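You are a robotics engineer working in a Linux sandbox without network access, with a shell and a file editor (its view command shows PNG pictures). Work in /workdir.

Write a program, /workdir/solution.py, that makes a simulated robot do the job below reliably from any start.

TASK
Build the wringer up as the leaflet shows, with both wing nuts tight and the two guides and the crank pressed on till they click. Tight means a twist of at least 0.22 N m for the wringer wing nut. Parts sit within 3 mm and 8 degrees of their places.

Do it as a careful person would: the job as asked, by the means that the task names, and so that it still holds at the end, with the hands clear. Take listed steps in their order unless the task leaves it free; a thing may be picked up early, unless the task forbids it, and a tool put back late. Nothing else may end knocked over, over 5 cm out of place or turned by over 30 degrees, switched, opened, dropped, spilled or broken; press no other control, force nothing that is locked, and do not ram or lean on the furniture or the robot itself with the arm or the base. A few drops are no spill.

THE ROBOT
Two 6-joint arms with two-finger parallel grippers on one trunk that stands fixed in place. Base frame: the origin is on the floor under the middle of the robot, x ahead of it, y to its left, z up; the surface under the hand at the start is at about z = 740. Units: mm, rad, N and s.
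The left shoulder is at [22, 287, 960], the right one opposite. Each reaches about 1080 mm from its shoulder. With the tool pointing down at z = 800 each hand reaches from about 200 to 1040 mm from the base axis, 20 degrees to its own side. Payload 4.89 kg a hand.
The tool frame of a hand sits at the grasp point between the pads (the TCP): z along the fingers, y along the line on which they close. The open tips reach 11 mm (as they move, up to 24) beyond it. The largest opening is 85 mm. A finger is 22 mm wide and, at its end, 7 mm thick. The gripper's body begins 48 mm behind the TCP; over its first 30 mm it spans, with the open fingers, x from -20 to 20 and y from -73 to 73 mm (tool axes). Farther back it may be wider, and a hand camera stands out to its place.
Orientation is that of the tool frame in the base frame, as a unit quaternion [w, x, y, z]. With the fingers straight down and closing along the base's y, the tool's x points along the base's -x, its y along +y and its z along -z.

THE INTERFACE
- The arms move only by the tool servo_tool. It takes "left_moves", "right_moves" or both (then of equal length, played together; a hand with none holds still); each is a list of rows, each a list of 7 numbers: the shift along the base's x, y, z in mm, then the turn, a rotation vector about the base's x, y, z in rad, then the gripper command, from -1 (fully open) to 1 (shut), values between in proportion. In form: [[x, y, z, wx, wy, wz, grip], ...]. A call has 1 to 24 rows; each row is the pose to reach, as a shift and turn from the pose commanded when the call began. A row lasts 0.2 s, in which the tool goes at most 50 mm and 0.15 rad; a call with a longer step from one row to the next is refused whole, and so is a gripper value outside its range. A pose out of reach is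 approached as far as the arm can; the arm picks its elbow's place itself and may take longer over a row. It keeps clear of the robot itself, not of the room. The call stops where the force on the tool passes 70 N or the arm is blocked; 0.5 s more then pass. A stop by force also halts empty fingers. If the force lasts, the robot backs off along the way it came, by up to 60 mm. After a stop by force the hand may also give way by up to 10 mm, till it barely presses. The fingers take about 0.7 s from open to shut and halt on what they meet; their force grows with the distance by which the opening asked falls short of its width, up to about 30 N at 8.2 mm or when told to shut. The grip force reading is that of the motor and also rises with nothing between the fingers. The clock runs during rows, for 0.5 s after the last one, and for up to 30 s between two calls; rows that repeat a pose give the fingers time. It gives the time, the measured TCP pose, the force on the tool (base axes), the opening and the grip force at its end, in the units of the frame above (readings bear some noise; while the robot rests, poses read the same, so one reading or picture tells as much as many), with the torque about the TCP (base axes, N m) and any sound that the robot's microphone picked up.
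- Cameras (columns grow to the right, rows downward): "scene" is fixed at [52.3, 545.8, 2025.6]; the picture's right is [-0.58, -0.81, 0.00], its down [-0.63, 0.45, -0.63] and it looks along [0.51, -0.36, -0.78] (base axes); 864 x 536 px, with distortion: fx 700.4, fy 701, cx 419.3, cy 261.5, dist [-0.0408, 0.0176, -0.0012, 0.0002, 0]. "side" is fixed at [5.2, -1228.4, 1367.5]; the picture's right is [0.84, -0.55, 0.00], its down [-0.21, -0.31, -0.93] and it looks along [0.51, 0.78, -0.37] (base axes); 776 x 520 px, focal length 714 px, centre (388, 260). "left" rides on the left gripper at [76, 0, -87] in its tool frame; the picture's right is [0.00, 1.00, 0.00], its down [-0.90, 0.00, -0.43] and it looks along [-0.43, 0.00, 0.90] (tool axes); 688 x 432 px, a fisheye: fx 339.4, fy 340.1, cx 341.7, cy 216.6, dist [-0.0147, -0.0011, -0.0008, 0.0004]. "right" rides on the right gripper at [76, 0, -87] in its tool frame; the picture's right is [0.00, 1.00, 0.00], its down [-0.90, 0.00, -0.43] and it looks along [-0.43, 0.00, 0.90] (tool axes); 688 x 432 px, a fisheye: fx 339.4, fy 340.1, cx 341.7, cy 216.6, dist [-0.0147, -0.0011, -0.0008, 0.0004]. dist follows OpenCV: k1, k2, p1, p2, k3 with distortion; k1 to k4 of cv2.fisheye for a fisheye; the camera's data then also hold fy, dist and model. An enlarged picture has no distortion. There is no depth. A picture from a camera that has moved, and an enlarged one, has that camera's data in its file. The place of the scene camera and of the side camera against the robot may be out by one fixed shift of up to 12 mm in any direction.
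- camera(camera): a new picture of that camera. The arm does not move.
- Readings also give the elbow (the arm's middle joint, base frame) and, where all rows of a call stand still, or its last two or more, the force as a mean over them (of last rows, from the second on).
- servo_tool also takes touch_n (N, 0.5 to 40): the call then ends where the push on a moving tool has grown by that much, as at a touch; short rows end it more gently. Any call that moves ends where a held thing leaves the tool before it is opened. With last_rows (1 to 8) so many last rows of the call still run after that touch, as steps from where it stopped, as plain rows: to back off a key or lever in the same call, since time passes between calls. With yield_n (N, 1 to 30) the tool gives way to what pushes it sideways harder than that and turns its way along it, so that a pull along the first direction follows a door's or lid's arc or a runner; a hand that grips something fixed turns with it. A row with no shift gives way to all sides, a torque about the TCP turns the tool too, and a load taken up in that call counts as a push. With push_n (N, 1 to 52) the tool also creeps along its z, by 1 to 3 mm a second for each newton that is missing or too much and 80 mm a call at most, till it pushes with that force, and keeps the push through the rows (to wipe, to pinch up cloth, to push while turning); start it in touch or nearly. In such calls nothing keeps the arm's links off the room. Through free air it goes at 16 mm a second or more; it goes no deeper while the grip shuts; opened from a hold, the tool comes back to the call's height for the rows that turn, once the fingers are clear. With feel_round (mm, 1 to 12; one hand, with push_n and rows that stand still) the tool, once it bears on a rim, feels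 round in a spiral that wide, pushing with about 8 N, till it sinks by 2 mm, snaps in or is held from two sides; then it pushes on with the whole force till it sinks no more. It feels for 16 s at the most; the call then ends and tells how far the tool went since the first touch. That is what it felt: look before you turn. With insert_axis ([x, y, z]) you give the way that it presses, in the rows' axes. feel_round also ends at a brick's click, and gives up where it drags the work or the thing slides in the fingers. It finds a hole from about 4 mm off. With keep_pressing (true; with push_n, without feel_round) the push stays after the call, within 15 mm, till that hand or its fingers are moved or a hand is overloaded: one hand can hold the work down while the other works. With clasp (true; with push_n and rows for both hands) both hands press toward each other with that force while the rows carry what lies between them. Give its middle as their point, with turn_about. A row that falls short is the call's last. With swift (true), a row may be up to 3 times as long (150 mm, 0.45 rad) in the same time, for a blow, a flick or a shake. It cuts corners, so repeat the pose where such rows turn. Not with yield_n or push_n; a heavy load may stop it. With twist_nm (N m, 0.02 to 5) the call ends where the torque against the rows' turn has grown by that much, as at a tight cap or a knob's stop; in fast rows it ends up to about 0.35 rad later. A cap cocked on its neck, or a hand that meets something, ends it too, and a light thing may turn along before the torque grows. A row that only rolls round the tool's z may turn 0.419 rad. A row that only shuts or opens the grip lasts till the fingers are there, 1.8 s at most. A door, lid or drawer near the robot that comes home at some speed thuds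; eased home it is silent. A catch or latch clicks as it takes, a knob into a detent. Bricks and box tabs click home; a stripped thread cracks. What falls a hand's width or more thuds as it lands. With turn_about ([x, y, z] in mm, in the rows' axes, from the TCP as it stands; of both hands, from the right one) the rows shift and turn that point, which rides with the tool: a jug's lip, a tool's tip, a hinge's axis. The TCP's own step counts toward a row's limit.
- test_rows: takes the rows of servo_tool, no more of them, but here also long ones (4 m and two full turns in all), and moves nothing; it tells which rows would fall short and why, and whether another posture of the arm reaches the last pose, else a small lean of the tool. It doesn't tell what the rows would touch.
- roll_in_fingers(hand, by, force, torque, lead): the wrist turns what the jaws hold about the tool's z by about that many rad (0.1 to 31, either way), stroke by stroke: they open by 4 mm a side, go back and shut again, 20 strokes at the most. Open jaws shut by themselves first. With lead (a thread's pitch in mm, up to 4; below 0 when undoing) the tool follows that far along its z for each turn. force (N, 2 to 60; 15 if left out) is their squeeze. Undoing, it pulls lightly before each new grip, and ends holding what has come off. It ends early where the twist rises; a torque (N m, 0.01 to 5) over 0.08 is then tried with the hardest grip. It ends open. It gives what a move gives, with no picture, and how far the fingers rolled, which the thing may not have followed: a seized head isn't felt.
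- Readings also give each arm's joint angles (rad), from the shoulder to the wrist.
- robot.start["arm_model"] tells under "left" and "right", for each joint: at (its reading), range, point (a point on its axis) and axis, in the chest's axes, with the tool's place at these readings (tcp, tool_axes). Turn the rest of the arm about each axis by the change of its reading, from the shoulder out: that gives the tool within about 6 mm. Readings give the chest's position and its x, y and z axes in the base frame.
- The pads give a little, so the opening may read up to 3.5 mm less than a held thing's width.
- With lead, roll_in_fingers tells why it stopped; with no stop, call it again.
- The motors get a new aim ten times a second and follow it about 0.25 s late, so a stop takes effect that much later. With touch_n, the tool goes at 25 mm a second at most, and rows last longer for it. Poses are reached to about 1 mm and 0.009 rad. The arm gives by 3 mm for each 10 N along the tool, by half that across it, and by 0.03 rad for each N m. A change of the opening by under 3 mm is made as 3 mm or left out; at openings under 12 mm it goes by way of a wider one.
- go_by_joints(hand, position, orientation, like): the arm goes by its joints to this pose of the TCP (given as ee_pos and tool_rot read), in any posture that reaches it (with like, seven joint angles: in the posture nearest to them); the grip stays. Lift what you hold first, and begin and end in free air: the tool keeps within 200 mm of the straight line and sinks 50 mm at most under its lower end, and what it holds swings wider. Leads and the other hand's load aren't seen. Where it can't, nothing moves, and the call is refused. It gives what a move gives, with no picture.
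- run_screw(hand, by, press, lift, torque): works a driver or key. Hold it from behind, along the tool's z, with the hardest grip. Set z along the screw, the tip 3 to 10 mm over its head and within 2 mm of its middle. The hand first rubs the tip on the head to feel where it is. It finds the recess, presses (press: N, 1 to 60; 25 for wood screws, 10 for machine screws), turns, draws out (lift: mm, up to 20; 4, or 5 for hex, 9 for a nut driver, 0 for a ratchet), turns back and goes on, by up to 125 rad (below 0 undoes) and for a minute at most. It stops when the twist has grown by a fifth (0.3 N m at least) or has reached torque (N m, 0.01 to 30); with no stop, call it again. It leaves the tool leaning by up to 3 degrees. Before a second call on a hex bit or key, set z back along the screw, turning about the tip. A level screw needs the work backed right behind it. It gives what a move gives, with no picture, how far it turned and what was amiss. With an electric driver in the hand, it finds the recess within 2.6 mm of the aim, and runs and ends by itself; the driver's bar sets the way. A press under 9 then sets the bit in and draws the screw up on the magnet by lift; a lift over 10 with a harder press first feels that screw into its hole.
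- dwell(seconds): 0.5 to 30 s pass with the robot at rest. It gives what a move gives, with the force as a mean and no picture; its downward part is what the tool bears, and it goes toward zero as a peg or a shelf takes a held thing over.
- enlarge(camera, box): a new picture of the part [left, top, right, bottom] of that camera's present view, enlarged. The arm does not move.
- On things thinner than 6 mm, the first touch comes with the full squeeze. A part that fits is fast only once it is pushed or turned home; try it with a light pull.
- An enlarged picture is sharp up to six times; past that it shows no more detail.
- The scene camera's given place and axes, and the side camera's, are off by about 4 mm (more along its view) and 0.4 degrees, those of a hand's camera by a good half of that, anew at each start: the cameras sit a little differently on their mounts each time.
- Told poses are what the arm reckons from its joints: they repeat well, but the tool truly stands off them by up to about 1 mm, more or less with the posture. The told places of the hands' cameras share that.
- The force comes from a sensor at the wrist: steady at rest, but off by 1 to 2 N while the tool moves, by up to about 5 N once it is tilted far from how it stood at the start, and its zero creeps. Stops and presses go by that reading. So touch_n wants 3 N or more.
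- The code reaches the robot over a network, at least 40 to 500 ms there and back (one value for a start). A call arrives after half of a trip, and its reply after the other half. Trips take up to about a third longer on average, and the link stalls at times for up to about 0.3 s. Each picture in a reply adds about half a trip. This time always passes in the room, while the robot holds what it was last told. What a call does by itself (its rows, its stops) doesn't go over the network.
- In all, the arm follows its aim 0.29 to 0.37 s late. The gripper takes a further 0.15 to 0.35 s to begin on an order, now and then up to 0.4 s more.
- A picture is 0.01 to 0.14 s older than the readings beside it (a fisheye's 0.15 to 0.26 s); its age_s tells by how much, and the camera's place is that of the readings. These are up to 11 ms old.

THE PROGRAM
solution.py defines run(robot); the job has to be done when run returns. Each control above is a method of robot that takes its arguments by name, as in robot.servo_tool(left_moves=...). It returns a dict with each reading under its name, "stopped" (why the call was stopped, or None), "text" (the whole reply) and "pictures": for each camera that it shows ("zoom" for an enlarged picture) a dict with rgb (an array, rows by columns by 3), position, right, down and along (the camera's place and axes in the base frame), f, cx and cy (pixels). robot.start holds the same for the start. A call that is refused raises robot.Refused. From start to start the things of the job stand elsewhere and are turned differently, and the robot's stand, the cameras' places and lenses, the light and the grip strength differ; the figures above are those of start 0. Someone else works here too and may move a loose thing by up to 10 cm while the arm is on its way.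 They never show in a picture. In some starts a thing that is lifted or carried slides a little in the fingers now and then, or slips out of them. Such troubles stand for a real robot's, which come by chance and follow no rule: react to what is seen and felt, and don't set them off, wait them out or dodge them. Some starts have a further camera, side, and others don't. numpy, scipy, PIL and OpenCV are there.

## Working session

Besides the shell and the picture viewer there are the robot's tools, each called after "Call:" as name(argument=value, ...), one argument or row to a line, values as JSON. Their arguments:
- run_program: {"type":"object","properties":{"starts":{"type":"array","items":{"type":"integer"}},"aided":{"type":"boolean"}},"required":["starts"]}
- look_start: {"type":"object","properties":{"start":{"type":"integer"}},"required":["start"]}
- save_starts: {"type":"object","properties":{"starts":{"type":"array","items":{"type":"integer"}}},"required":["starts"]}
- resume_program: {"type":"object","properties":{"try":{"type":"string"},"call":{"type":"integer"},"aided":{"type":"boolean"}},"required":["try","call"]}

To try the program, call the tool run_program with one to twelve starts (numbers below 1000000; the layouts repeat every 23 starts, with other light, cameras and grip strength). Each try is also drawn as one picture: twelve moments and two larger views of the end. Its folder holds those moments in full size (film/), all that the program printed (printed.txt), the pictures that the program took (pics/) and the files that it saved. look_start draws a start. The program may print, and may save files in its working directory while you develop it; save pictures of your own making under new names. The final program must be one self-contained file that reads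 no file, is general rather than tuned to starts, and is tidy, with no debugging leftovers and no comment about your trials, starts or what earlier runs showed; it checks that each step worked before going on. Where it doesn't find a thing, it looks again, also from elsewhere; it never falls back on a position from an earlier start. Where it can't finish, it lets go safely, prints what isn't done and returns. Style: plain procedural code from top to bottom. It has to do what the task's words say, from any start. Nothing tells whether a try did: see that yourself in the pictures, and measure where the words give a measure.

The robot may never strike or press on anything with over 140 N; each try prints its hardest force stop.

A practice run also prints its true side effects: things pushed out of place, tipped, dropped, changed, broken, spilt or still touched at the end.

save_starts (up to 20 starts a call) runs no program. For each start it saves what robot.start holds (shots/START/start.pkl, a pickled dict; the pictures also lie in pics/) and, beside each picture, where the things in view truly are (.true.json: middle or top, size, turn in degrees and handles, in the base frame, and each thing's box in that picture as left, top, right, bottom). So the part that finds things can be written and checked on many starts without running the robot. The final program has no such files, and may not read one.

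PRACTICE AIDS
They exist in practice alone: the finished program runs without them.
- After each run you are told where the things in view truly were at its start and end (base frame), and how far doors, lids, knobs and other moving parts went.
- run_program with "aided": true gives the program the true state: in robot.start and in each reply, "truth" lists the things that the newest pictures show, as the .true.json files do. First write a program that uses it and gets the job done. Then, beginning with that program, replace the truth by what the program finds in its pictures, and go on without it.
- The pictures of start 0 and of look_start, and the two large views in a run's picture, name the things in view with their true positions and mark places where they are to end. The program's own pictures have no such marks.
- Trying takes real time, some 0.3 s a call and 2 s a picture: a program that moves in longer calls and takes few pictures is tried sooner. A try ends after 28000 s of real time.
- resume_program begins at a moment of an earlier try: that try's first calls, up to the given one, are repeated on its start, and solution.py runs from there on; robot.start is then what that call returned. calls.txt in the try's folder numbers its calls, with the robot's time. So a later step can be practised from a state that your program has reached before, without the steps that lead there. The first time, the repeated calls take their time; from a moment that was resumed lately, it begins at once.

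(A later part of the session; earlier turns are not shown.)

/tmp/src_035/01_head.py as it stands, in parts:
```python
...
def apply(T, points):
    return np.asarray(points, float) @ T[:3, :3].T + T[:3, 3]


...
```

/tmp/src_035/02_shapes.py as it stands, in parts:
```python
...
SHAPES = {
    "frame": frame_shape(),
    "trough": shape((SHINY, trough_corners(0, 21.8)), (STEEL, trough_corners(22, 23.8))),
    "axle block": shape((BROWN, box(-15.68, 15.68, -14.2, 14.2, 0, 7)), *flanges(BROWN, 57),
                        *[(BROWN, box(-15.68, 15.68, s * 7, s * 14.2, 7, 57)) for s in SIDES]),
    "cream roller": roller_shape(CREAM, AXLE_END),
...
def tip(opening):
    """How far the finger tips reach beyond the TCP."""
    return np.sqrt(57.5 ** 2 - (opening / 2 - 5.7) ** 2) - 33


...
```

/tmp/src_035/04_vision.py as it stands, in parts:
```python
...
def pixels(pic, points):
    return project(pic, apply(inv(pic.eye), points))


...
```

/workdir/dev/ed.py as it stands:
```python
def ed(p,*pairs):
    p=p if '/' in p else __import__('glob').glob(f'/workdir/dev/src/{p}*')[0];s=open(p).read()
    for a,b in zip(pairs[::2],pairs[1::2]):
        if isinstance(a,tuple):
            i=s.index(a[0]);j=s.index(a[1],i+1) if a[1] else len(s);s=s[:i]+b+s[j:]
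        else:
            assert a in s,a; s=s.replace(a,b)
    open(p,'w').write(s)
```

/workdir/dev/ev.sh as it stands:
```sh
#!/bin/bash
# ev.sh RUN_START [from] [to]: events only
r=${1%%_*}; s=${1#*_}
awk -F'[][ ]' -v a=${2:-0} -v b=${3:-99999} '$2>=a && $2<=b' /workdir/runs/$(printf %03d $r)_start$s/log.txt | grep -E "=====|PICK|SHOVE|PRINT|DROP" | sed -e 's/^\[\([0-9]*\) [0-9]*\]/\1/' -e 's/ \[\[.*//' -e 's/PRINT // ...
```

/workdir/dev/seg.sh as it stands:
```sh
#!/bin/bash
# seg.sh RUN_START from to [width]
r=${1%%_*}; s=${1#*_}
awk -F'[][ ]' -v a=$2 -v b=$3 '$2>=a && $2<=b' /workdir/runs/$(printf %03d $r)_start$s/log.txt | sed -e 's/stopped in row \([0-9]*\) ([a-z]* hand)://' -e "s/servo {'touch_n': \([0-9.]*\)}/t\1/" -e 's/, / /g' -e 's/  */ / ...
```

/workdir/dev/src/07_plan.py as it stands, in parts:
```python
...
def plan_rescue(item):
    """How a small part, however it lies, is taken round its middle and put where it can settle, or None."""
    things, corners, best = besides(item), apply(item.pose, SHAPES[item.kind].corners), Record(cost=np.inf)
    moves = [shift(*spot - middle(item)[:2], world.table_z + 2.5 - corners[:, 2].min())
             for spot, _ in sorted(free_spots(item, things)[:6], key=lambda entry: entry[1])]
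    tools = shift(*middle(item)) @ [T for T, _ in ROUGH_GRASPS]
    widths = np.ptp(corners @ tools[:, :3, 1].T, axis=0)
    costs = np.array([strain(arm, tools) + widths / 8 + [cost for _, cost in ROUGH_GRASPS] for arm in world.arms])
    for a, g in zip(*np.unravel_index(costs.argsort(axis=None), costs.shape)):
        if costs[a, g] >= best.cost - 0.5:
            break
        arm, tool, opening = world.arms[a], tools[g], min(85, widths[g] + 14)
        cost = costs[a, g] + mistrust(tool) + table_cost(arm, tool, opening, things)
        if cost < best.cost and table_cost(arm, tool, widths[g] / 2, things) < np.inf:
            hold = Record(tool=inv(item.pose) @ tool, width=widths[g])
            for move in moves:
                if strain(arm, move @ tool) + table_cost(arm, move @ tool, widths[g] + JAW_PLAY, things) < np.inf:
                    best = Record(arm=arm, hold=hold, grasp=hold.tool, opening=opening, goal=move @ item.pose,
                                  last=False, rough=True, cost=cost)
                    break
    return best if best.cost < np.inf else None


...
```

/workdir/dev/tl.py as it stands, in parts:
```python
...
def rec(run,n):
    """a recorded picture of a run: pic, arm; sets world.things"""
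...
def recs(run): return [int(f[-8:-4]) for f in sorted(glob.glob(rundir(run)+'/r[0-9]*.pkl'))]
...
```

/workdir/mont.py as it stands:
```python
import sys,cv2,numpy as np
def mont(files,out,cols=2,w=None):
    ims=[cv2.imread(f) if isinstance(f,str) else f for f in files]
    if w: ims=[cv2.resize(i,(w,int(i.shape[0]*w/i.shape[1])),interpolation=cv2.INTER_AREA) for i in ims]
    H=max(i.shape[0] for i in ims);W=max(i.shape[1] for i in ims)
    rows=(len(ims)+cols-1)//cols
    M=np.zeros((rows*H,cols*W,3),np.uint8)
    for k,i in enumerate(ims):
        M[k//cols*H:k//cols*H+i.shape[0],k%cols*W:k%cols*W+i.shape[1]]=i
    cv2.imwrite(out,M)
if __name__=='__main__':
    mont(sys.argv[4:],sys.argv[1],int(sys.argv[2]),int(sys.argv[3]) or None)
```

Call:
run_program(
  starts=[138,139,140,141,142,143,144,145,146,147,148,149],
)

```text
start 138: the program ran to its end; ended at 1464 s after 622 calls; force stops 0; side effects: none; picture: runs/036_start138/film.png
truly, at the start (base frame, mm): drip trough middle [661.0, -141.0, 752.0], turned -128.0 degrees; forked axle block middle [623.0, -443.0, 768.0], turned -36.0 degrees; forked axle block middle [736.0, -375.0, 768.0], turned -90.0 degrees; cream driven roller middle [658.0, 216.0, 766.0], turned 180.0 degrees; red top roller middle [732.0, 230.0, 766.0], turned 0.0 degrees; pale pressure block middle [650.0, -588.0, 760.0], turned 0.0 degrees; pale pressure block middle [640.0, -296.0, 760.0], turned 146.0 degrees; steel coil spring middle [838.0, -505.0, 756.0], turned -66.0 degrees; steel coil spring middle [736.0, -609.0, 756.0], turned 119.0 degrees; green top yoke middle [855.0, 189.0, 746.0], turned -100.0 degrees; beech feed board middle [973.0, 87.0, 746.0], turned -90.0 degrees; wringer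 wing nut middle [721.0, -486.0, 748.0], turned -129.0 degrees; wringer wing nut middle [704.0, -268.0, 748.0], turned 29.0 degrees; black cloth guide middle [1088.0, -178.0, 751.0], turned 150.0 degrees; black cloth guide middle [871.0, -576.0, 751.0], turned 166.0 degrees; wringer crank middle [836.0, -311.0, 753.0], turned 17.0 degrees
truly, at the end (base frame, mm): drip trough middle [850.0, -99.0, 764.0], turned -90.0 degrees; forked axle block middle [850.0, -218.0, 849.0], turned -90.0 degrees; forked axle block middle [850.0, 20.0, 849.0], turned -90.0 degrees; cream driven roller middle [851.0, -112.0, 835.0], turned 180.0 degrees; red top roller middle [850.0, -98.0, 875.0], turned 0.0 degrees; pale pressure block middle [849.0, -219.0, 901.0], turned 90.0 degrees; pale pressure block middle [849.0, 19.0, 901.0], turned 90.0 degrees; steel coil spring middle [849.0, 20.0, 926.0], turned -48.0 degrees; steel coil spring middle [849.0, -218.0, 926.0], turned 148.0 degrees; green top yoke middle [851.0, -101.0, 950.0], turned -90.0 degrees; beech feed board middle [794.0, -100.0, 844.0], turned 90.0 degrees; wringer wing nut middle [873.0, -219.0, 965.0], turned -123.0 degrees; wringer wing nut middle [827.0, 19.0, 965.0], turned -145.0 degrees; black cloth guide middle [794.0, -185.0, 867.0], turned -42.0 degrees; black cloth guide middle [794.0, -15.0, 867.0], turned -32.0 degrees; wringer crank middle [850.0, -284.0, 802.0], turned 178.0 degrees
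622 real 1279 cpu 80

start 139: the program ran to its end; ended at 1638 s after 702 calls; force stops 0; side effects: none; picture: runs/036_start139/film.png
truly, at the start (base frame, mm): drip trough middle [674.0, 11.0, 752.0], turned -7.0 degrees; forked axle block middle [753.0, -448.0, 768.0], turned 4.0 degrees; forked axle block middle [703.0, -170.0, 768.0], turned -85.0 degrees; cream driven roller middle [658.0, 216.0, 766.0], turned 180.0 degrees; red top roller middle [732.0, 230.0, 766.0], turned 0.0 degrees; pale pressure block middle [831.0, -606.0, 760.0], turned 78.0 degrees; pale pressure block middle [1023.0, -309.0, 760.0], turned 77.0 degrees; steel coil spring middle [1052.0, -249.0, 756.0], turned 75.0 degrees; steel coil spring middle [780.0, -522.0, 756.0], turned 11.0 degrees; green top yoke middle [909.0, 248.0, 746.0], turned 25.0 degrees; beech feed board middle [979.0, 39.0, 746.0], turned -80.0 degrees; wringer wing nut middle [946.0, -226.0, 748.0], turned 179.0 degrees; wringer wing nut middle [703.0, -235.0, 748.0], turned -5.0 degrees; black cloth guide middle [849.0, -277.0, 751.0], turned 78.0 degrees; black cloth guide middle [709.0, -549.0, 751.0], turned 5.0 degrees; wringer crank middle [855.0, -442.0, 753.0], turned -6.0 degrees
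truly, at the end (base frame, mm): drip trough middle [850.0, -100.0, 764.0], turned 90.0 degrees; forked axle block middle [850.0, -218.0, 849.0], turned 90.0 degrees; forked axle block middle [850.0, 20.0, 849.0], turned -90.0 degrees; cream driven roller middle [851.0, -112.0, 835.0], turned 180.0 degrees; red top roller middle [850.0, -98.0, 875.0], turned 0.0 degrees; pale pressure block middle [850.0, 20.0, 901.0], turned 90.0 degrees; pale pressure block middle [850.0, -219.0, 901.0], turned 90.0 degrees; steel coil spring middle [848.0, -219.0, 926.0], turned 69.0 degrees; steel coil spring middle [848.0, 20.0, 926.0], turned 23.0 degrees; green top yoke middle [850.0, -100.0, 950.0], turned -90.0 degrees; beech feed board middle [793.0, -100.0, 844.0], turned 90.0 degrees; wringer wing nut middle [873.0, -219.0, 965.0], turned 57.0 degrees; wringer wing nut middle [827.0, 19.0, 965.0], turned 38.0 degrees; black cloth guide middle [794.0, -185.0, 867.0], turned 170.0 degrees; black cloth guide middle [794.0, -15.0, 867.0], turned 8.0 degrees; wringer crank middle [851.0, -284.0, 802.0], turned 2.0 degrees
702 real 1504 cpu 90

start 140: the program ran to its end; ended at 1619 s after 681 calls; force stops 0; side effects: none; picture: runs/036_start140/film.png
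truly, at the start (base frame, mm): drip trough middle [684.0, 78.0, 752.0], turned 38.0 degrees; forked axle block middle [719.0, -336.0, 768.0], turned -113.0 degrees; forked axle block middle [735.0, -487.0, 768.0], turned 105.0 degrees; cream driven roller middle [658.0, 316.0, 766.0], turned 180.0 degrees; red top roller middle [732.0, 330.0, 766.0], turned 0.0 degrees; pale pressure block middle [964.0, -488.0, 760.0], turned -32.0 degrees; pale pressure block middle [751.0, -113.0, 760.0], turned 13.0 degrees; steel coil spring middle [689.0, -255.0, 756.0], turned -175.0 degrees; steel coil spring middle [780.0, -239.0, 756.0], turned -78.0 degrees; green top yoke middle [884.0, 406.0, 746.0], turned 110.0 degrees; beech feed board middle [1030.0, 88.0, 746.0], turned -161.0 degrees; wringer wing nut middle [938.0, -344.0, 748.0], turned -109.0 degrees; wringer wing nut middle [621.0, -186.0, 748.0], turned 158.0 degrees; black cloth guide middle [1019.0, -159.0, 751.0], turned -110.0 degrees; black cloth guide middle [896.0, -330.0, 751.0], turned -94.0 degrees; wringer crank middle [875.0, -203.0, 753.0], turned 16.0 degrees
truly, at the end (base frame, mm): drip trough middle [850.0, 0.0, 764.0], turned 90.0 degrees; forked axle block middle [850.0, 119.0, 849.0], turned -90.0 degrees; forked axle block middle [850.0, -119.0, 849.0], turned 90.0 degrees; cream driven roller middle [850.0, -12.0, 835.0], turned -180.0 degrees; red top roller middle [851.0, 1.0, 875.0], turned 180.0 degrees; pale pressure block middle [850.0, 119.0, 901.0], turned -90.0 degrees; pale pressure block middle [850.0, -119.0, 901.0], turned -90.0 degrees; steel coil spring middle [849.0, -120.0, 926.0], turned -174.0 degrees; steel coil spring middle [849.0, 119.0, 926.0], turned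 -36.0 degrees; green top yoke middle [850.0, 1.0, 950.0], turned 90.0 degrees; beech feed board middle [794.0, 0.0, 844.0], turned 90.0 degrees; wringer wing nut middle [827.0, 119.0, 965.0], turned 79.0 degrees; wringer wing nut middle [873.0, -119.0, 965.0], turned -176.0 degrees; black cloth guide middle [794.0, -85.0, 867.0], turned 165.0 degrees; black cloth guide middle [794.0, 85.0, 867.0], turned -44.0 degrees; wringer crank middle [850.0, -185.0, 802.0], turned 178.0 degrees
681 real 1414 cpu 101

start 141: the program ran to its end; ended at 1414 s after 626 calls; force stops 0; side effects: none; picture: runs/036_start141/film.png
truly, at the start (base frame, mm): drip trough middle [690.0, -140.0, 752.0], turned -69.0 degrees; forked axle block middle [825.0, -326.0, 768.0], turned 150.0 degrees; forked axle block middle [906.0, -673.0, 768.0], turned 38.0 degrees; cream driven roller middle [658.0, 166.0, 766.0], turned 180.0 degrees; red top roller middle [732.0, 180.0, 766.0], turned 0.0 degrees; pale pressure block middle [983.0, -239.0, 760.0], turned -117.0 degrees; pale pressure block middle [681.0, -664.0, 760.0], turned 101.0 degrees; steel coil spring middle [638.0, -390.0, 756.0], turned -144.0 degrees; steel coil spring middle [794.0, -470.0, 756.0], turned -71.0 degrees; green top yoke middle [812.0, 185.0, 746.0], turned -87.0 degrees; beech feed board middle [933.0, 216.0, 746.0], turned -105.0 degrees; wringer wing nut middle [957.0, -129.0, 748.0], turned -111.0 degrees; wringer wing nut middle [689.0, -499.0, 748.0], turned 105.0 degrees; black cloth guide middle [843.0, -583.0, 751.0], turned 95.0 degrees; black cloth guide middle [632.0, -599.0, 751.0], turned 41.0 degrees; wringer crank middle [984.0, -455.0, 753.0], turned 1.0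 degrees
truly, at the end (base frame, mm): drip trough middle [850.0, -151.0, 764.0], turned 90.0 degrees; forked axle block middle [850.0, -268.0, 849.0], turned 90.0 degrees; forked axle block middle [850.0, -30.0, 849.0], turned 90.0 degrees; cream driven roller middle [851.0, -162.0, 835.0], turned 180.0 degrees; red top roller middle [851.0, -148.0, 875.0], turned 0.0 degrees; pale pressure block middle [850.0, -269.0, 901.0], turned -90.0 degrees; pale pressure block middle [850.0, -30.0, 901.0], turned 90.0 degrees; steel coil spring middle [848.0, -30.0, 926.0], turned -131.0 degrees; steel coil spring middle [848.0, -269.0, 926.0], turned -68.0 degrees; green top yoke middle [850.0, -149.0, 950.0], turned -90.0 degrees; beech feed board middle [794.0, -150.0, 844.0], turned 90.0 degrees; wringer wing nut middle [873.0, -269.0, 965.0], turned 67.0 degrees; wringer wing nut middle [827.0, -31.0, 965.0], turned 114.0 degrees; black cloth guide middle [794.0, -65.0, 867.0], turned -32.0 degrees; black cloth guide middle [794.0, -235.0, 867.0], turned -89.0 degrees; wringer crank middle [851.0, -334.0, 802.0], turned 179.0 degrees
626 real 1299 cpu 91

start 142: the program ran to its end; ended at 1557 s after 664 calls; force stops 0; side effects: none; picture: runs/036_start142/film.png
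truly, at the start (base frame, mm): drip trough middle [676.0, 49.0, 752.0], turned -92.0 degrees; forked axle block middle [739.0, -197.0, 768.0], turned -146.0 degrees; forked axle block middle [771.0, -355.0, 768.0], turned 157.0 degrees; cream driven roller middle [658.0, 366.0, 766.0], turned 180.0 degrees; red top roller middle [732.0, 380.0, 766.0], turned 0.0 degrees; pale pressure block middle [748.0, 14.0, 760.0], turned 174.0 degrees; pale pressure block middle [648.0, -85.0, 760.0], turned -88.0 degrees; steel coil spring middle [740.0, -261.0, 756.0], turned 49.0 degrees; steel coil spring middle [864.0, -349.0, 756.0], turned -95.0 degrees; green top yoke middle [834.0, 342.0, 746.0], turned -91.0 degrees; beech feed board middle [944.0, 320.0, 746.0], turned 75.0 degrees; wringer wing nut middle [822.0, -117.0, 748.0], turned 118.0 degrees; wringer wing nut middle [914.0, -154.0, 748.0], turned -63.0 degrees; black cloth guide middle [903.0, -422.0, 751.0], turned 120.0 degrees; black cloth guide middle [980.0, -341.0, 751.0], turned 148.0 degrees; wringer crank middle [1018.0, -130.0, 753.0], turned 12.0 degrees
truly, at the end (base frame, mm): drip trough middle [850.0, 50.0, 764.0], turned 90.0 degrees; forked axle block middle [850.0, 170.0, 849.0], turned -90.0 degrees; forked axle block middle [851.0, -69.0, 849.0], turned 90.0 degrees; cream driven roller middle [850.0, 38.0, 835.0], turned -180.0 degrees; red top roller middle [851.0, 52.0, 875.0], turned 180.0 degrees; pale pressure block middle [850.0, -69.0, 901.0], turned 90.0 degrees; pale pressure block middle [850.0, 169.0, 901.0], turned -90.0 degrees; steel coil spring middle [849.0, 169.0, 926.0], turned 83.0 degrees; steel coil spring middle [848.0, -69.0, 926.0], turned -56.0 degrees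; green top yoke middle [850.0, 49.0, 950.0], turned 90.0 degrees; beech feed board middle [794.0, 50.0, 844.0], turned -90.0 degrees; wringer wing nut middle [873.0, -69.0, 965.0], turned -7.0 degrees; wringer wing nut middle [827.0, 169.0, 965.0], turned -104.0 degrees; black cloth guide middle [794.0, -35.0, 867.0], turned -90.0 degrees; black cloth guide middle [794.0, 135.0, 867.0], turned -45.0 degrees; wringer crank middle [844.0, -134.0, 802.0], turned -180.0 degrees
664 real 1430 cpu 78

start 143: the program ran to its end; ended at 1630 s after 672 calls; force stops 0; side effects: none; picture: runs/036_start143/film.png
truly, at the start (base frame, mm): drip trough middle [676.0, -273.0, 752.0], turned 81.0 degrees; forked axle block middle [630.0, -53.0, 768.0], turned 59.0 degrees; forked axle block middle [792.0, -475.0, 768.0], turned 72.0 degrees; cream driven roller middle [658.0, 216.0, 766.0], turned 180.0 degrees; red top roller middle [732.0, 230.0, 766.0], turned 0.0 degrees; pale pressure block middle [1068.0, -356.0, 760.0], turned 33.0 degrees; pale pressure block middle [812.0, -592.0, 760.0], turned -160.0 degrees; steel coil spring middle [664.0, -591.0, 756.0], turned -145.0 degrees; steel coil spring middle [622.0, -477.0, 756.0], turned -171.0 degrees; green top yoke middle [826.0, 240.0, 746.0], turned -90.0 degrees; beech feed board middle [934.0, 317.0, 746.0], turned -111.0 degrees; wringer wing nut middle [782.0, -330.0, 748.0], turned 175.0 degrees; wringer wing nut middle [867.0, -510.0, 748.0], turned -47.0 degrees; black cloth guide middle [810.0, -266.0, 751.0], turned -144.0 degrees; black cloth guide middle [977.0, -190.0, 751.0], turned -20.0 degrees; wringer crank middle [892.0, -381.0, 753.0], turned -23.0 degrees
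truly, at the end (base frame, mm): drip trough middle [850.0, -100.0, 764.0], turned 90.0 degrees; forked axle block middle [850.0, 20.0, 849.0], turned 90.0 degrees; forked axle block middle [850.0, -218.0, 849.0], turned 90.0 degrees; cream driven roller middle [850.0, -112.0, 835.0], turned -180.0 degrees; red top roller middle [850.0, -98.0, 875.0], turned 0.0 degrees; pale pressure block middle [850.0, -219.0, 901.0], turned -90.0 degrees; pale pressure block middle [850.0, 19.0, 901.0], turned -90.0 degrees; steel coil spring middle [851.0, -219.0, 926.0], turned -113.0 degrees; steel coil spring middle [851.0, 20.0, 926.0], turned -157.0 degrees; green top yoke middle [850.0, -100.0, 950.0], turned -90.0 degrees; beech feed board middle [795.0, -100.0, 844.0], turned 90.0 degrees; wringer wing nut middle [827.0, 19.0, 965.0], turned 23.0 degrees; wringer wing nut middle [873.0, -219.0, 965.0], turned -120.0 degrees; black cloth guide middle [794.0, -15.0, 867.0], turned -140.0 degrees; black cloth guide middle [794.0, -185.0, 867.0], turned -80.0 degrees; wringer crank middle [849.0, -284.0, 802.0], turned 180.0 degrees
672 real 1466 cpu 88

start 144: the program ran to its end; ended at 1493 s after 569 calls; force stops 0; side effects: none; picture: runs/036_start144/film.png
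truly, at the start (base frame, mm): drip trough middle [680.0, -243.0, 752.0], turned 77.0 degrees; forked axle block middle [777.0, -521.0, 768.0], turned -89.0 degrees; forked axle block middle [968.0, -372.0, 768.0], turned 151.0 degrees; cream driven roller middle [658.0, 166.0, 766.0], turned 180.0 degrees; red top roller middle [732.0, 180.0, 766.0], turned 0.0 degrees; pale pressure block middle [775.0, -677.0, 760.0], turned -87.0 degrees; pale pressure block middle [637.0, -436.0, 760.0], turned -150.0 degrees; steel coil spring middle [965.0, -441.0, 756.0], turned -156.0 degrees; steel coil spring middle [650.0, -377.0, 756.0], turned -159.0 degrees; green top yoke middle [836.0, 155.0, 746.0], turned -93.0 degrees; beech feed board middle [939.0, 178.0, 746.0], turned 104.0 degrees; wringer wing nut middle [700.0, -619.0, 748.0], turned -132.0 degrees; wringer wing nut middle [864.0, -563.0, 748.0], turned 25.0 degrees; black cloth guide middle [698.0, -421.0, 751.0], turned -29.0 degrees; black cloth guide middle [935.0, -497.0, 751.0], turned -149.0 degrees; wringer crank middle [858.0, -402.0, 753.0], turned 16.0 degrees
truly, at the end (base frame, mm): drip trough middle [850.0, -150.0, 764.0], turned 90.0 degrees; forked axle block middle [850.0, -30.0, 849.0], turned -90.0 degrees; forked axle block middle [850.0, -268.0, 849.0], turned 90.0 degrees; cream driven roller middle [850.0, -162.0, 835.0], turned 180.0 degrees; red top roller middle [851.0, -149.0, 875.0], turned 0.0 degrees; pale pressure block middle [851.0, -31.0, 901.0], turned -90.0 degrees; pale pressure block middle [850.0, -269.0, 901.0], turned -90.0 degrees; steel coil spring middle [848.0, -269.0, 926.0], turned -140.0 degrees; steel coil spring middle [850.0, -31.0, 926.0], turned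 -160.0 degrees; green top yoke middle [850.0, -150.0, 950.0], turned -90.0 degrees; beech feed board middle [794.0, -150.0, 844.0], turned 90.0 degrees; wringer wing nut middle [827.0, -31.0, 965.0], turned -78.0 degrees; wringer wing nut middle [873.0, -269.0, 965.0], turned -134.0 degrees; black cloth guide middle [794.0, -65.0, 867.0], turned -150.0 degrees; black cloth guide middle [794.0, -235.0, 867.0], turned -165.0 degrees; wringer crank middle [850.0, -334.0, 802.0], turned 179.0 degrees
569 real 1311 cpu 75

start 145: the program ran to its end; ended at 1966 s after 743 calls; force stops 0; side effects: none; picture: runs/036_start145/film.png
truly, at the start (base frame, mm): drip trough middle [632.0, 21.0, 752.0], turned -93.0 degrees; forked axle block middle [745.0, 56.0, 768.0], turned 110.0 degrees; forked axle block middle [687.0, -229.0, 768.0], turned -22.0 degrees; cream driven roller middle [658.0, 366.0, 766.0], turned 180.0 degrees; red top roller middle [732.0, 380.0, 766.0], turned 0.0 degrees; pale pressure block middle [1016.0, 29.0, 760.0], turned -18.0 degrees; pale pressure block middle [976.0, -167.0, 760.0], turned -4.0 degrees; steel coil spring middle [912.0, -282.0, 756.0], turned 3.0 degrees; steel coil spring middle [785.0, -290.0, 756.0], turned 98.0 degrees; green top yoke middle [820.0, 414.0, 746.0], turned -88.0 degrees; beech feed board middle [927.0, 287.0, 746.0], turned 98.0 degrees; wringer wing nut middle [630.0, -105.0, 748.0], turned -110.0 degrees; wringer wing nut middle [707.0, -129.0, 748.0], turned -60.0 degrees; black cloth guide middle [732.0, -329.0, 751.0], turned -144.0 degrees; black cloth guide middle [786.0, -348.0, 751.0], turned -136.0 degrees; wringer crank middle [839.0, -164.0, 753.0], turned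 16.0 degrees
truly, at the end (base frame, mm): drip trough middle [850.0, 49.0, 764.0], turned 90.0 degrees; forked axle block middle [850.0, 170.0, 849.0], turned 90.0 degrees; forked axle block middle [850.0, -68.0, 849.0], turned -90.0 degrees; cream driven roller middle [850.0, 38.0, 835.0], turned 180.0 degrees; red top roller middle [851.0, 51.0, 875.0], turned 180.0 degrees; pale pressure block middle [850.0, -69.0, 901.0], turned -90.0 degrees; pale pressure block middle [850.0, 169.0, 901.0], turned 90.0 degrees; steel coil spring middle [849.0, -69.0, 926.0], turned 9.0 degrees; steel coil spring middle [848.0, 169.0, 926.0], turned 110.0 degrees; green top yoke middle [850.0, 51.0, 950.0], turned 90.0 degrees; beech feed board middle [794.0, 51.0, 844.0], turned 90.0 degrees; wringer wing nut middle [827.0, 169.0, 965.0], turned -124.0 degrees; wringer wing nut middle [873.0, -69.0, 965.0], turned -134.0 degrees; black cloth guide middle [794.0, 135.0, 867.0], turned 105.0 degrees; black cloth guide middle [794.0, -35.0, 867.0], turned -87.0 degrees; wringer crank middle [850.0, -134.0, 802.0], turned 179.0 degrees
743 real 1655 cpu 90

start 146: the program ran to its end; ended at 855 s after 313 calls; force stops 0; side effects: none; picture: runs/036_start146/film.png
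truly, at the start (base frame, mm): drip trough middle [695.0, 385.0, 752.0], turned -71.0 degrees; forked axle block middle [715.0, 158.0, 768.0], turned 103.0 degrees; forked axle block middle [646.0, -81.0, 768.0], turned -8.0 degrees; cream driven roller middle [658.0, 666.0, 766.0], turned 180.0 degrees; red top roller middle [732.0, 680.0, 766.0], turned 0.0 degrees; pale pressure block middle [741.0, -45.0, 760.0], turned -39.0 degrees; pale pressure block middle [935.0, 412.0, 760.0], turned -22.0 degrees; steel coil spring middle [733.0, 100.0, 756.0], turned -131.0 degrees; steel coil spring middle [631.0, 18.0, 756.0], turned -139.0 degrees; green top yoke middle [812.0, 664.0, 746.0], turned -87.0 degrees; beech feed board middle [904.0, 781.0, 746.0], turned 82.0 degrees; wringer wing nut middle [1020.0, 295.0, 748.0], turned -134.0 degrees; wringer wing nut middle [1016.0, -15.0, 748.0], turned 70.0 degrees; black cloth guide middle [640.0, 246.0, 751.0], turned 47.0 degrees; black cloth guide middle [781.0, 81.0, 751.0], turned 155.0 degrees; wringer crank middle [896.0, 97.0, 753.0], turned -27.0 degrees
truly, at the end (base frame, mm): drip trough middle [695.0, 385.0, 752.0], turned -71.0 degrees; forked axle block middle [715.0, 158.0, 768.0], turned 103.0 degrees; forked axle block middle [646.0, -81.0, 768.0], turned -8.0 degrees; cream driven roller middle [658.0, 666.0, 766.0], turned 180.0 degrees; red top roller middle [732.0, 680.0, 766.0], turned 0.0 degrees; pale pressure block middle [741.0, -45.0, 760.0], turned -39.0 degrees; pale pressure block middle [930.0, 599.0, 760.0], turned -90.0 degrees; steel coil spring middle [733.0, 100.0, 756.0], turned -131.0 degrees; steel coil spring middle [631.0, 18.0, 756.0], turned -139.0 degrees;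 green top yoke middle [812.0, 664.0, 746.0], turned -87.0 degrees; beech feed board middle [904.0, 781.0, 746.0], turned 82.0 degrees; wringer wing nut middle [1020.0, 295.0, 748.0], turned -134.0 degrees; wringer wing nut middle [1006.0, 3.0, 747.0], turned 62.0 degrees; black cloth guide middle [640.0, 246.0, 751.0], turned 47.0 degrees; black cloth guide middle [781.0, 81.0, 751.0], turned 155.0 degrees; wringer crank middle [896.0, 97.0, 753.0], turned -27.0 degrees
311 FAILED 0 trough
313 real 794 cpu 177

start 147: the program ran to its end; ended at 1613 s after 675 calls; force stops 0; side effects: none; picture: runs/036_start147/film.png
truly, at the start (base frame, mm): drip trough middle [644.0, -91.0, 752.0], turned 78.0 degrees; forked axle block middle [708.0, -455.0, 768.0], turned 127.0 degrees; forked axle block middle [834.0, -489.0, 768.0], turned -136.0 degrees; cream driven roller middle [658.0, 266.0, 766.0], turned 180.0 degrees; red top roller middle [732.0, 280.0, 766.0], turned 0.0 degrees; pale pressure block middle [745.0, -18.0, 760.0], turned -5.0 degrees; pale pressure block middle [682.0, -354.0, 760.0], turned -141.0 degrees; steel coil spring middle [731.0, -139.0, 756.0], turned -73.0 degrees; steel coil spring middle [983.0, -416.0, 756.0], turned -133.0 degrees; green top yoke middle [873.0, 290.0, 746.0], turned -101.0 degrees; beech feed board middle [983.0, -13.0, 746.0], turned 117.0 degrees; wringer wing nut middle [621.0, -434.0, 748.0], turned -27.0 degrees; wringer wing nut middle [839.0, -307.0, 748.0], turned -97.0 degrees; black cloth guide middle [936.0, -558.0, 751.0], turned 130.0 degrees; black cloth guide middle [891.0, -259.0, 751.0], turned -62.0 degrees; wringer crank middle [1012.0, -300.0, 753.0], turned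 27.0 degrees
truly, at the end (base frame, mm): drip trough middle [850.0, -50.0, 764.0], turned -90.0 degrees; forked axle block middle [851.0, -168.0, 849.0], turned 90.0 degrees; forked axle block middle [851.0, 70.0, 849.0], turned -90.0 degrees; cream driven roller middle [851.0, -62.0, 835.0], turned 180.0 degrees; red top roller middle [851.0, -48.0, 875.0], turned 0.0 degrees; pale pressure block middle [850.0, -169.0, 901.0], turned -90.0 degrees; pale pressure block middle [850.0, 69.0, 901.0], turned -90.0 degrees; steel coil spring middle [849.0, 70.0, 926.0], turned -45.0 degrees; steel coil spring middle [848.0, -168.0, 926.0], turned -111.0 degrees; green top yoke middle [850.0, -49.0, 950.0], turned 90.0 degrees; beech feed board middle [793.0, -50.0, 844.0], turned -90.0 degrees; wringer wing nut middle [827.0, 69.0, 965.0], turned -122.0 degrees; wringer wing nut middle [873.0, -169.0, 965.0], turned -125.0 degrees; black cloth guide middle [794.0, 35.0, 867.0], turned -45.0 degrees; black cloth guide middle [794.0, -135.0, 867.0], turned -89.0 degrees; wringer crank middle [850.0, -234.0, 802.0], turned 179.0 degrees
675 real 1471 cpu 92

start 148: the program ran to its end; ended at 1624 s after 655 calls; force stops 0; side effects: none; picture: runs/036_start148/film.png
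truly, at the start (base frame, mm): drip trough middle [644.0, 51.0, 752.0], turned -79.0 degrees; forked axle block middle [744.0, 54.0, 768.0], turned -175.0 degrees; forked axle block middle [684.0, -92.0, 768.0], turned 10.0 degrees; cream driven roller middle [658.0, 366.0, 766.0], turned 180.0 degrees; red top roller middle [732.0, 380.0, 766.0], turned 0.0 degrees; pale pressure block middle [932.0, 71.0, 760.0], turned 165.0 degrees; pale pressure block middle [750.0, -113.0, 760.0], turned 174.0 degrees; steel coil spring middle [680.0, -312.0, 756.0], turned 12.0 degrees; steel coil spring middle [766.0, -280.0, 756.0], turned 13.0 degrees; green top yoke middle [818.0, 370.0, 746.0], turned -90.0 degrees; beech feed board middle [922.0, 494.0, 746.0], turned -92.0 degrees; wringer wing nut middle [755.0, -53.0, 748.0], turned 51.0 degrees; wringer wing nut middle [1007.0, -174.0, 748.0], turned -160.0 degrees; black cloth guide middle [653.0, -185.0, 751.0], turned 29.0 degrees; black cloth guide middle [728.0, -358.0, 751.0], turned -46.0 degrees; wringer crank middle [893.0, -259.0, 753.0], turned 16.0 degrees
truly, at the end (base frame, mm): drip trough middle [850.0, 49.0, 764.0], turned 90.0 degrees; forked axle block middle [850.0, -69.0, 849.0], turned 90.0 degrees; forked axle block middle [850.0, 170.0, 849.0], turned 90.0 degrees; cream driven roller middle [850.0, 38.0, 835.0], turned -180.0 degrees; red top roller middle [851.0, 51.0, 875.0], turned 180.0 degrees; pale pressure block middle [850.0, 169.0, 901.0], turned -90.0 degrees; pale pressure block middle [850.0, -69.0, 901.0], turned 90.0 degrees; steel coil spring middle [848.0, 169.0, 926.0], turned 68.0 degrees; steel coil spring middle [849.0, -69.0, 926.0], turned 23.0 degrees; green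 top yoke middle [851.0, 49.0, 950.0], turned 90.0 degrees; beech feed board middle [794.0, 50.0, 844.0], turned 90.0 degrees; wringer wing nut middle [873.0, -69.0, 965.0], turned 7.0 degrees; wringer wing nut middle [827.0, 169.0, 965.0], turned 72.0 degrees; black cloth guide middle [794.0, 135.0, 867.0], turned -49.0 degrees; black cloth guide middle [794.0, -35.0, 867.0], turned -90.0 degrees; wringer crank middle [850.0, -134.0, 802.0], turned 179.0 degrees
655 real 1441 cpu 86

start 149: the program ran to its end; ended at 1768 s after 742 calls; force stops 0; side effects: none; picture: runs/036_start149/film.png
truly, at the start (base frame, mm): drip trough middle [690.0, 71.0, 752.0], turned -88.0 degrees; forked axle block middle [740.0, -441.0, 768.0], turned -25.0 degrees; forked axle block middle [678.0, -68.0, 768.0], turned -165.0 degrees; cream driven roller middle [658.0, 366.0, 766.0], turned 180.0 degrees; red top roller middle [732.0, 380.0, 766.0], turned 0.0 degrees; pale pressure block middle [991.0, -35.0, 760.0], turned -130.0 degrees; pale pressure block middle [953.0, -285.0, 760.0], turned -111.0 degrees; steel coil spring middle [727.0, -331.0, 756.0], turned 178.0 degrees; steel coil spring middle [861.0, -303.0, 756.0], turned -81.0 degrees; green top yoke middle [916.0, 389.0, 746.0], turned -176.0 degrees; beech feed board middle [999.0, 176.0, 746.0], turned -85.0 degrees; wringer wing nut middle [870.0, -109.0, 748.0], turned 165.0 degrees; wringer wing nut middle [701.0, -149.0, 748.0], turned 147.0 degrees; black cloth guide middle [637.0, -157.0, 751.0], turned 172.0 degrees; black cloth guide middle [1059.0, -55.0, 751.0], turned -144.0 degrees; wringer crank middle [851.0, -209.0, 753.0], turned 10.0 degrees
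truly, at the end (base frame, mm): drip trough middle [850.0, 49.0, 764.0], turned 90.0 degrees; forked axle block middle [850.0, -69.0, 849.0], turned -90.0 degrees; forked axle block middle [850.0, 170.0, 849.0], turned -90.0 degrees; cream driven roller middle [850.0, 38.0, 835.0], turned -180.0 degrees; red top roller middle [851.0, 52.0, 875.0], turned 180.0 degrees; pale pressure block middle [850.0, -69.0, 901.0], turned 90.0 degrees; pale pressure block middle [850.0, 169.0, 901.0], turned -90.0 degrees; steel coil spring middle [848.0, -69.0, 926.0], turned -180.0 degrees; steel coil spring middle [848.0, 169.0, 926.0], turned -37.0 degrees; green top yoke middle [849.0, 51.0, 950.0], turned 90.0 degrees; beech feed board middle [795.0, 50.0, 844.0], turned 90.0 degrees; wringer wing nut middle [873.0, -69.0, 965.0], turned -6.0 degrees; wringer wing nut middle [827.0, 169.0, 965.0], turned 69.0 degrees; black cloth guide middle [794.0, 135.0, 867.0], turned -45.0 degrees; black cloth guide middle [794.0, -35.0, 867.0], turned -29.0 degrees; wringer crank middle [850.0, -134.0, 802.0], turned 179.0 degrees
742 real 1584 cpu 98
```

```bash
cd /workdir; cp -r dev/src /tmp/src_036; dev/ev.sh 36_146 | cut -c1-110 | head -24; dev/seg.sh 36_146 26 62 170 | grep -v "^[0-9]* t5" | head -40; echo; for s in $(seq 138 149); do [ $s = 146 ] || { echo -n "== $s: "; dev/ev.sh 36_$s | grep -v "PICK [a-z]\|DROP\|=====\|real" | cut -c1-90| awk '{printf "%s; ", $0} END {print ""}' | sed 's/the //g'; }; done
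```

```text
76 ===== 0 trough
76 PICK pressure block [935 412 761] left 5.0 
98 SHOVE wing nut [1016 -15 748] right 3.6 [-27 47 0] 0
115 PICK ROUGH wing nut [1020 296 748] left 11.7 40 [16 6 20]
124 the fingers did not get the wing nut
124 PICK ROUGH wing nut [1020 296 748] left 10.8 40 [16 6 20]
130 the fingers did not get the wing nut
130 PICK ROUGH wing nut [1020 296 748] left 10.6 40 [16 6 -160]
137 the fingers did not get the wing nut
137 PICK ROUGH wing nut [1020 296 748] left 11.4 40 [16 6 -160]
143 the fingers did not get the wing nut
143 PICK ROUGH wing nut [1020 296 748] left 15.0 40 [16 6 20]
150 the fingers did not get the wing nut
150 PICK ROUGH wing nut [1020 296 748] left 14.7 40 [16 6 -160]
157 the fingers did not get the wing nut
157 PICK ROUGH wing nut [1020 296 748] left 19.6 40 [16 6 20]
164 the fingers did not get the wing nut
164 PICK ROUGH wing nut [1020 296 748] left 19.3 40 [16 6 -160]
171 the fingers did not get the wing nut
171 PICK ROUGH wing nut [1020 296 748] left 23.2 40 [16 6 20]
178 the fingers did not get the wing nut
178 PICK ROUGH wing nut [1020 296 748] left 22.6 40 [16 6 -160]
185 the fingers did not get the wing nut
185 PICK ROUGH wing nut [1020 296 748] left 27.4 40 [16 6 20]
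29 cal [-0.11 0. 1.75 0.09 0.03 0.03] [849.61 349.95 739.96] 0.67 [580. -350. 1285. 1035.]
42 cal [0.68 0.96 3.37 0.39 -0.16 0.08] [849.84 350.37 739.94] 0.67 [580. -350. 1285. 1035.]
46 recognise ['red roller'] 0.94 ('red roller' ([731. 680. 766.]) None ([-0. 1. -0.])) 
47 recognise ['cream roller' 'trough'] 0.89 ('cream roller' ([657. 667. 766.]) None ([0. 1. -0.])) 
49 recognise ['cream roller' 'trough'] 1.0 ('trough' ([694. 385. 752.]) None ([-0. 0. 1.])) 
50 recognise ['yoke'] 0.98 ('yoke' ([812. 665. 746.]) None ([-0. 0. 1.])) 
51 recognise ['feed board'] 1.0 ('feed board' ([903. 781. 746.]) None ([-0. -0. 1.])) 
52 recognise ['pressure block'] 0 None 
53 recognise ['wing nut'] 0 None 
53 missing ['axle block' 'pressure block' 'spring' 'wing nut' 'guide' 'crank']
56 recognise ['crank'] 0.89 ('crank' ([895. 98. 754.]) None ([-0.03 1. 0.07])) 
57 recognise ['pressure block'] 0.92 ('pressure block' ([935. 412. 761.]) None ([0. 0. 1.])) 
58 recognise ['axle block'] 0.86 ('axle block' ([715. 158. 768.]) None ([0. 0. 1.])) 
59 recognise ['wing nut'] 0.91 ('wing nut' ([1016. -15. 748.]) None ([0. 1. -0.])) 
60 recognise ['wing nut'] 0.91 ('wing nut' ([1020. 296. 748.]) None ([0. 1. 0.])) 
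61 recognise ['spring' 'guide'] 0.96 ('guide' ([780. 80. 751.]) None ([0. 1. -0.06])) 
62 recognise ['spring' 'guide'] 0.96 ('guide' ([640. 246. 751.]) None ([-0. 1. -0.06])) 

== 138: 72 SHOVE guide [1091 -178 751] right 9.1 [-0 -54 0] 0; 
== 139: 80 spring is not where it was; 322 wing nut slipped out of fingers; 538 guide does not lie in fingers as it should; 555 guide slipped out of fingers; 
== 140: 73 SHOVE feed board [1030 88 746] left 8.8 [0 84 0] 0; 218 pressure block slipped out of fingers; 257 pressure block does not lie in fingers as it should; 362 wing nut lies otherwise than planned for; 425 wing nut lies otherwise than planned for; 
== 141: 78 SHOVE wing nut [957 -128 748] right 4.3 [-0 -54 0] 0; 349 wing nut lies otherwise than planned for; 349 SHOVE wing nut [968 -155 748] right 6.4 [-29 0 0] 0; 354 wing nut lies otherwise than planned for; 568 crank lies otherwise than planned for; 573 crank lies otherwise than planned for; 
== 142: 
== 143: 561 guide slipped out of fingers; 
== 144: 81 fingers met something on way to trough; 84 trough is not where it was; 
== 145: 401 wing nut slipped out of fingers; 522 feed board slipped out of fingers; 574 guide slipped out of fingers; 
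== 147: 108 fingers met something on way to trough; 111 trough lies otherwise than planned for; 114 trough lies otherwise than planned for; 
== 148: 619 crank lies otherwise than planned for; 
== 149: 191 cream roller lies otherwise than planned for; 195 cream roller lies otherwise than planned for; 201 cream roller lies otherwise than planned for; 205 cream roller lies otherwise than planned for; 
```

```bash
cd /workdir; dev/seg.sh 36_146 115 131 170; dev/seg.sh 36_149 186 214 170 | grep -v " t5"; dev/seg.sh 36_142 640 664 170 | cut -c1-150; python3 mont.py pics/m1.png 3 520 $(ls runs/036_start146/v012[0-9]_m.jpg | head -2) $(ls runs/036_start146/v013[3-9]_m.jpg | head -1) $(ls runs/036_start149/v0{19,20}[0-9]_m.jpg | head -3)
```

```text
115 recognise ['wing nut'] 0.9 ('wing nut' ([1005. 3. 748.]) None ([0.33 0.95 -0.])) 
115 missing []
115 PICK ROUGH wing nut [1020. 296. 748.] left 11.7 40 [16. 6. 20.]
121 recognise ['wing nut'] 0.9 ('wing nut' ([1020. 296. 748.]) None ([0. 1. 0.])) 
121 measure wing nut 0.35 [1. 0.95] [-0.05 0.38 -0. -0. 0. 0.42] true None
122 t5 [1014.1 293.9 782.1] F [0.9 -0.6 -0.2] w 41.7 
123 shut 0.0
124 PRINT the fingers did not get the wing nut
124 PICK ROUGH wing nut [1020. 296. 748.] left 10.8 40 [16. 6. 20.]
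127 recognise ['wing nut'] 0.9 ('wing nut' ([1020. 296. 748.]) None ([0. 1. 0.])) 
127 measure wing nut 0.43 [1. 0.96] [-0.06 0.31 0. 0. -0. -0.41] true None
128 t5 [1014.3 293.8 781.9] F [0.7 0.0 0.0] w 39.9 
129 shut 0.0
130 PRINT the fingers did not get the wing nut
130 PICK ROUGH wing nut [1020. 296. 748.] left 10.6 40 [16. 6. -160.]
189 measure cream roller 0.87 [1. 0.9] [0.02 0.33 0. -0. 0. -0.02] true None
191 measure cream roller 0.82 [0.99 0.74] [0.14 -0.01 0. 178.46 -0.24 23.56] true None
191 PRINT the cream roller lies otherwise than planned for
191 PICK cream roller [658. 393. 766.] left 1.1 last [[0.0 -0.0 81.0] [0.0 -0.0 -74.0]]
195 measure cream roller 0.76 [0.99 0.87] [-0.19 -0.45 -0. -178.46 0.27 -23.63] true None
195 PRINT the cream roller lies otherwise than planned for
195 PICK cream roller [658. 366. 766.] left 1.1 last [[0.0 -0.0 -99.0] [0.0 -0.0 -74.0]]
199 measure cream roller 0.89 [1. 0.9] [0.3 0.03 0. 0. -0. 0.02] true None
201 measure cream roller 0.82 [0.99 0.75] [-0.05 0.04 0. -178.49 0.2 23.37] true None
201 PRINT the cream roller lies otherwise than planned for
201 PICK cream roller [658. 393. 766.] left 1.1 last [[0.0 -0.0 81.0] [0.0 -0.0 -74.0]]
205 measure cream roller 0.73 [0.99 0.86] [-0.47 0.36 -0. 180.01 -0.27 0.21] true None
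205 PRINT the cream roller lies otherwise than planned for
205 PICK cream roller [658. 366. 766.] left 1.5 last [[-6.0 -19.0 71.0] [4.0 -20.0 101.0]]
208 measure cream roller 0.83 [1. 0.89] [-0.06 -0.19 -0. 0. -0. 0.05] true None
210 measure cream roller 0.79 [0.94 0.65] [0.23 0.25 0. -0. 0. -0.04] true None
212 shut 39.6
213 take 0.75 [-0.36 0.32 0.05 -0.12 0. 0.27] w 39.6 true None
640 let go crank [0.89 -145.82 94.45] tilt [-0.1 -57.3]
642 seat crank True 1 0.18 [0.96 0.81] true None
645 shut 0.0
648 t4 [853.4 -158.3 831.4] F [-0.9 0.2 -2.6] w 0.0 TOUCH
660 servo {} [853.5 -145.1 841.5] F [-2.9 -19.1 -2.4] w 0.0 heard: snap
662 STATE 99 call 662
664 PRINT real 1430 cpu 78
```

View /workdir/pics/m1.png

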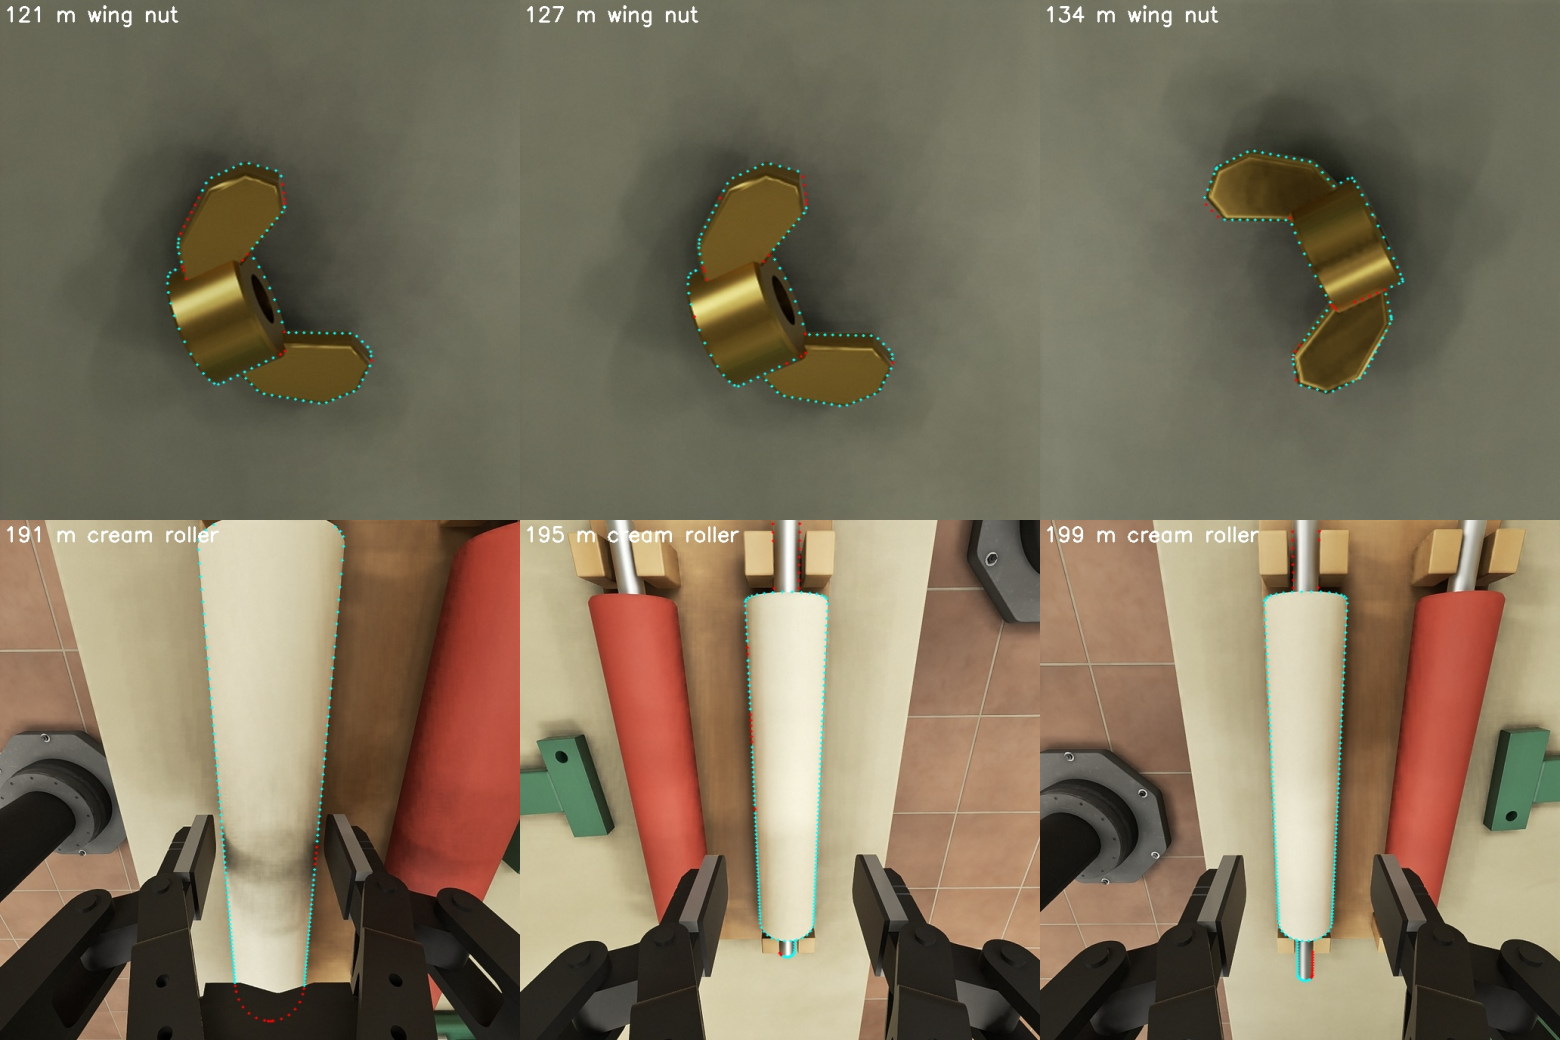

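```bash
cd /workdir/dev; python3 - <<'E'
from ed import ed
ed('07','''    for a, g in zip(*np.unravel_index(costs.argsort(axis=None), costs.shape)):
        if costs[a, g] >= best.cost - 0.5:''','''    body = np.array([apply(inv(tool) @ item.pose, np.vstack(SHAPES[item.kind].inner)) for tool in tools])
    costs[:, np.mean((abs(body[..., 0]) < 10) & (body[..., 2] < tip(20) - 1), axis=1) < 0.1] = np.inf
    for a, g in zip(*np.unravel_index(costs.argsort(axis=None), costs.shape)):
        if costs[a, g] >= best.cost - 0.5:''')
E
cat > t26.py <<'E'
from tl import *
ims=[]
for run,n in (((36,149),191),((36,149),195),((36,149),213)):
    pic,arm=rec(run,n);im=pic.rgb[:,:,::-1].copy()
    for z,c in ((-62,(0,0,255)),(-58,(0,255,0)),(-54,(255,255,0))):
        P=pixels(pic,apply(pic.tool,[(22,-30,z),(22,30,z)])).astype(int);cv2.line(im,tuple(P[0]),tuple(P[1]),c,1)
    ims.append(im[400:])
for n in recs((36,149))[:400]:
    pic,arm=rec((36,149),n)
    if pic.f<560 and (pic.opening>80 and len(ims)==3 and n>40 or 25<pic.opening<35 and len(ims)==4 or pic.opening<21 and len(ims)==5):
        im=pic.rgb[:,:,::-1].copy()
        for z,c in ((-62,(0,0,255)),(-58,(0,255,0)),(-54,(255,255,0))):
            P=pixels(pic,apply(pic.tool,[(22,-30,z),(22,30,z)])).astype(int);cv2.line(im,tuple(P[0]),tuple(P[1]),c,1)
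        ims.append(im[400:])
while len(ims)<6: ims.append(ims[0]*0)
cv2.imwrite('/workdir/pics/m1.png',cv2.resize(np.vstack([np.hstack(ims[:3]),np.hstack(ims[3:6])]),None,fx=.7,fy=.7))
E
python3 t26.py; python3 dry.py 8 2>&1 | grep -v "^     from" | cut -c1-60 | head -12; cat t24.py | head -20
```

```text
pick pressure block 5.2 False     from [935. 412.] to [905. 
pick feed board 2.5 Truerake wing nut [1020.  295.  748.] [-
shove wing nut
pick wing nut 9.1 False     from [971. 320.] to [765. 930.] 
shove wing nut
shove wing nut
pick trough 0.5 True     from [695. 385.] to [850. 350.] hig
pick axle block 2.9 True     from [715. 158.] to [850. 469.]
pick axle block 3.0 True     from [646. -81.] to [850. 231.]
pick cream roller 1.1 True     from [658. 680.] to [850. 350
pick red roller 1.1 True     from [732. 680.] to [850. 350.]
pick pressure block 1.5 True     from [905. 610.] to [850. 4
from tl import *
import re
for f in sorted(glob.glob('/workdir/runs/03[034]*/log.txt')):
    L=open(f).read().split('\n');seen=0
    for a,b in zip(L,L[1:]):
        m=re.match(r'\[(\d+) \d+\] PRINT the (.*) is not where',b)
        if not m or ' measure ' not in a or SHAPES[m[2]].radius>45 or seen>4: continue
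        run=(int(f.split('/')[3][:3]),int(f.split('start')[1].split('/')[0]));pic,arm=rec(run,int(m[1]));seen+=1
        it=min(loose(m[2]),key=lambda t:norm(pixels(pic,middle(t))-pic.size/2));o=besides(it)
        s,T=match_poses(pic,it.kind,[it.pose],20,blind_mask(pic,[]))[0]
        print(run,m[1],m[2],'gap',round(gap(it,o),1),'match',round(s,2),'col',np.round(colour_match(pic,thing(it.kind,T),o),2),'moved',round(apart(it.kind,T,it.pose)),a.split('true')[1])
```

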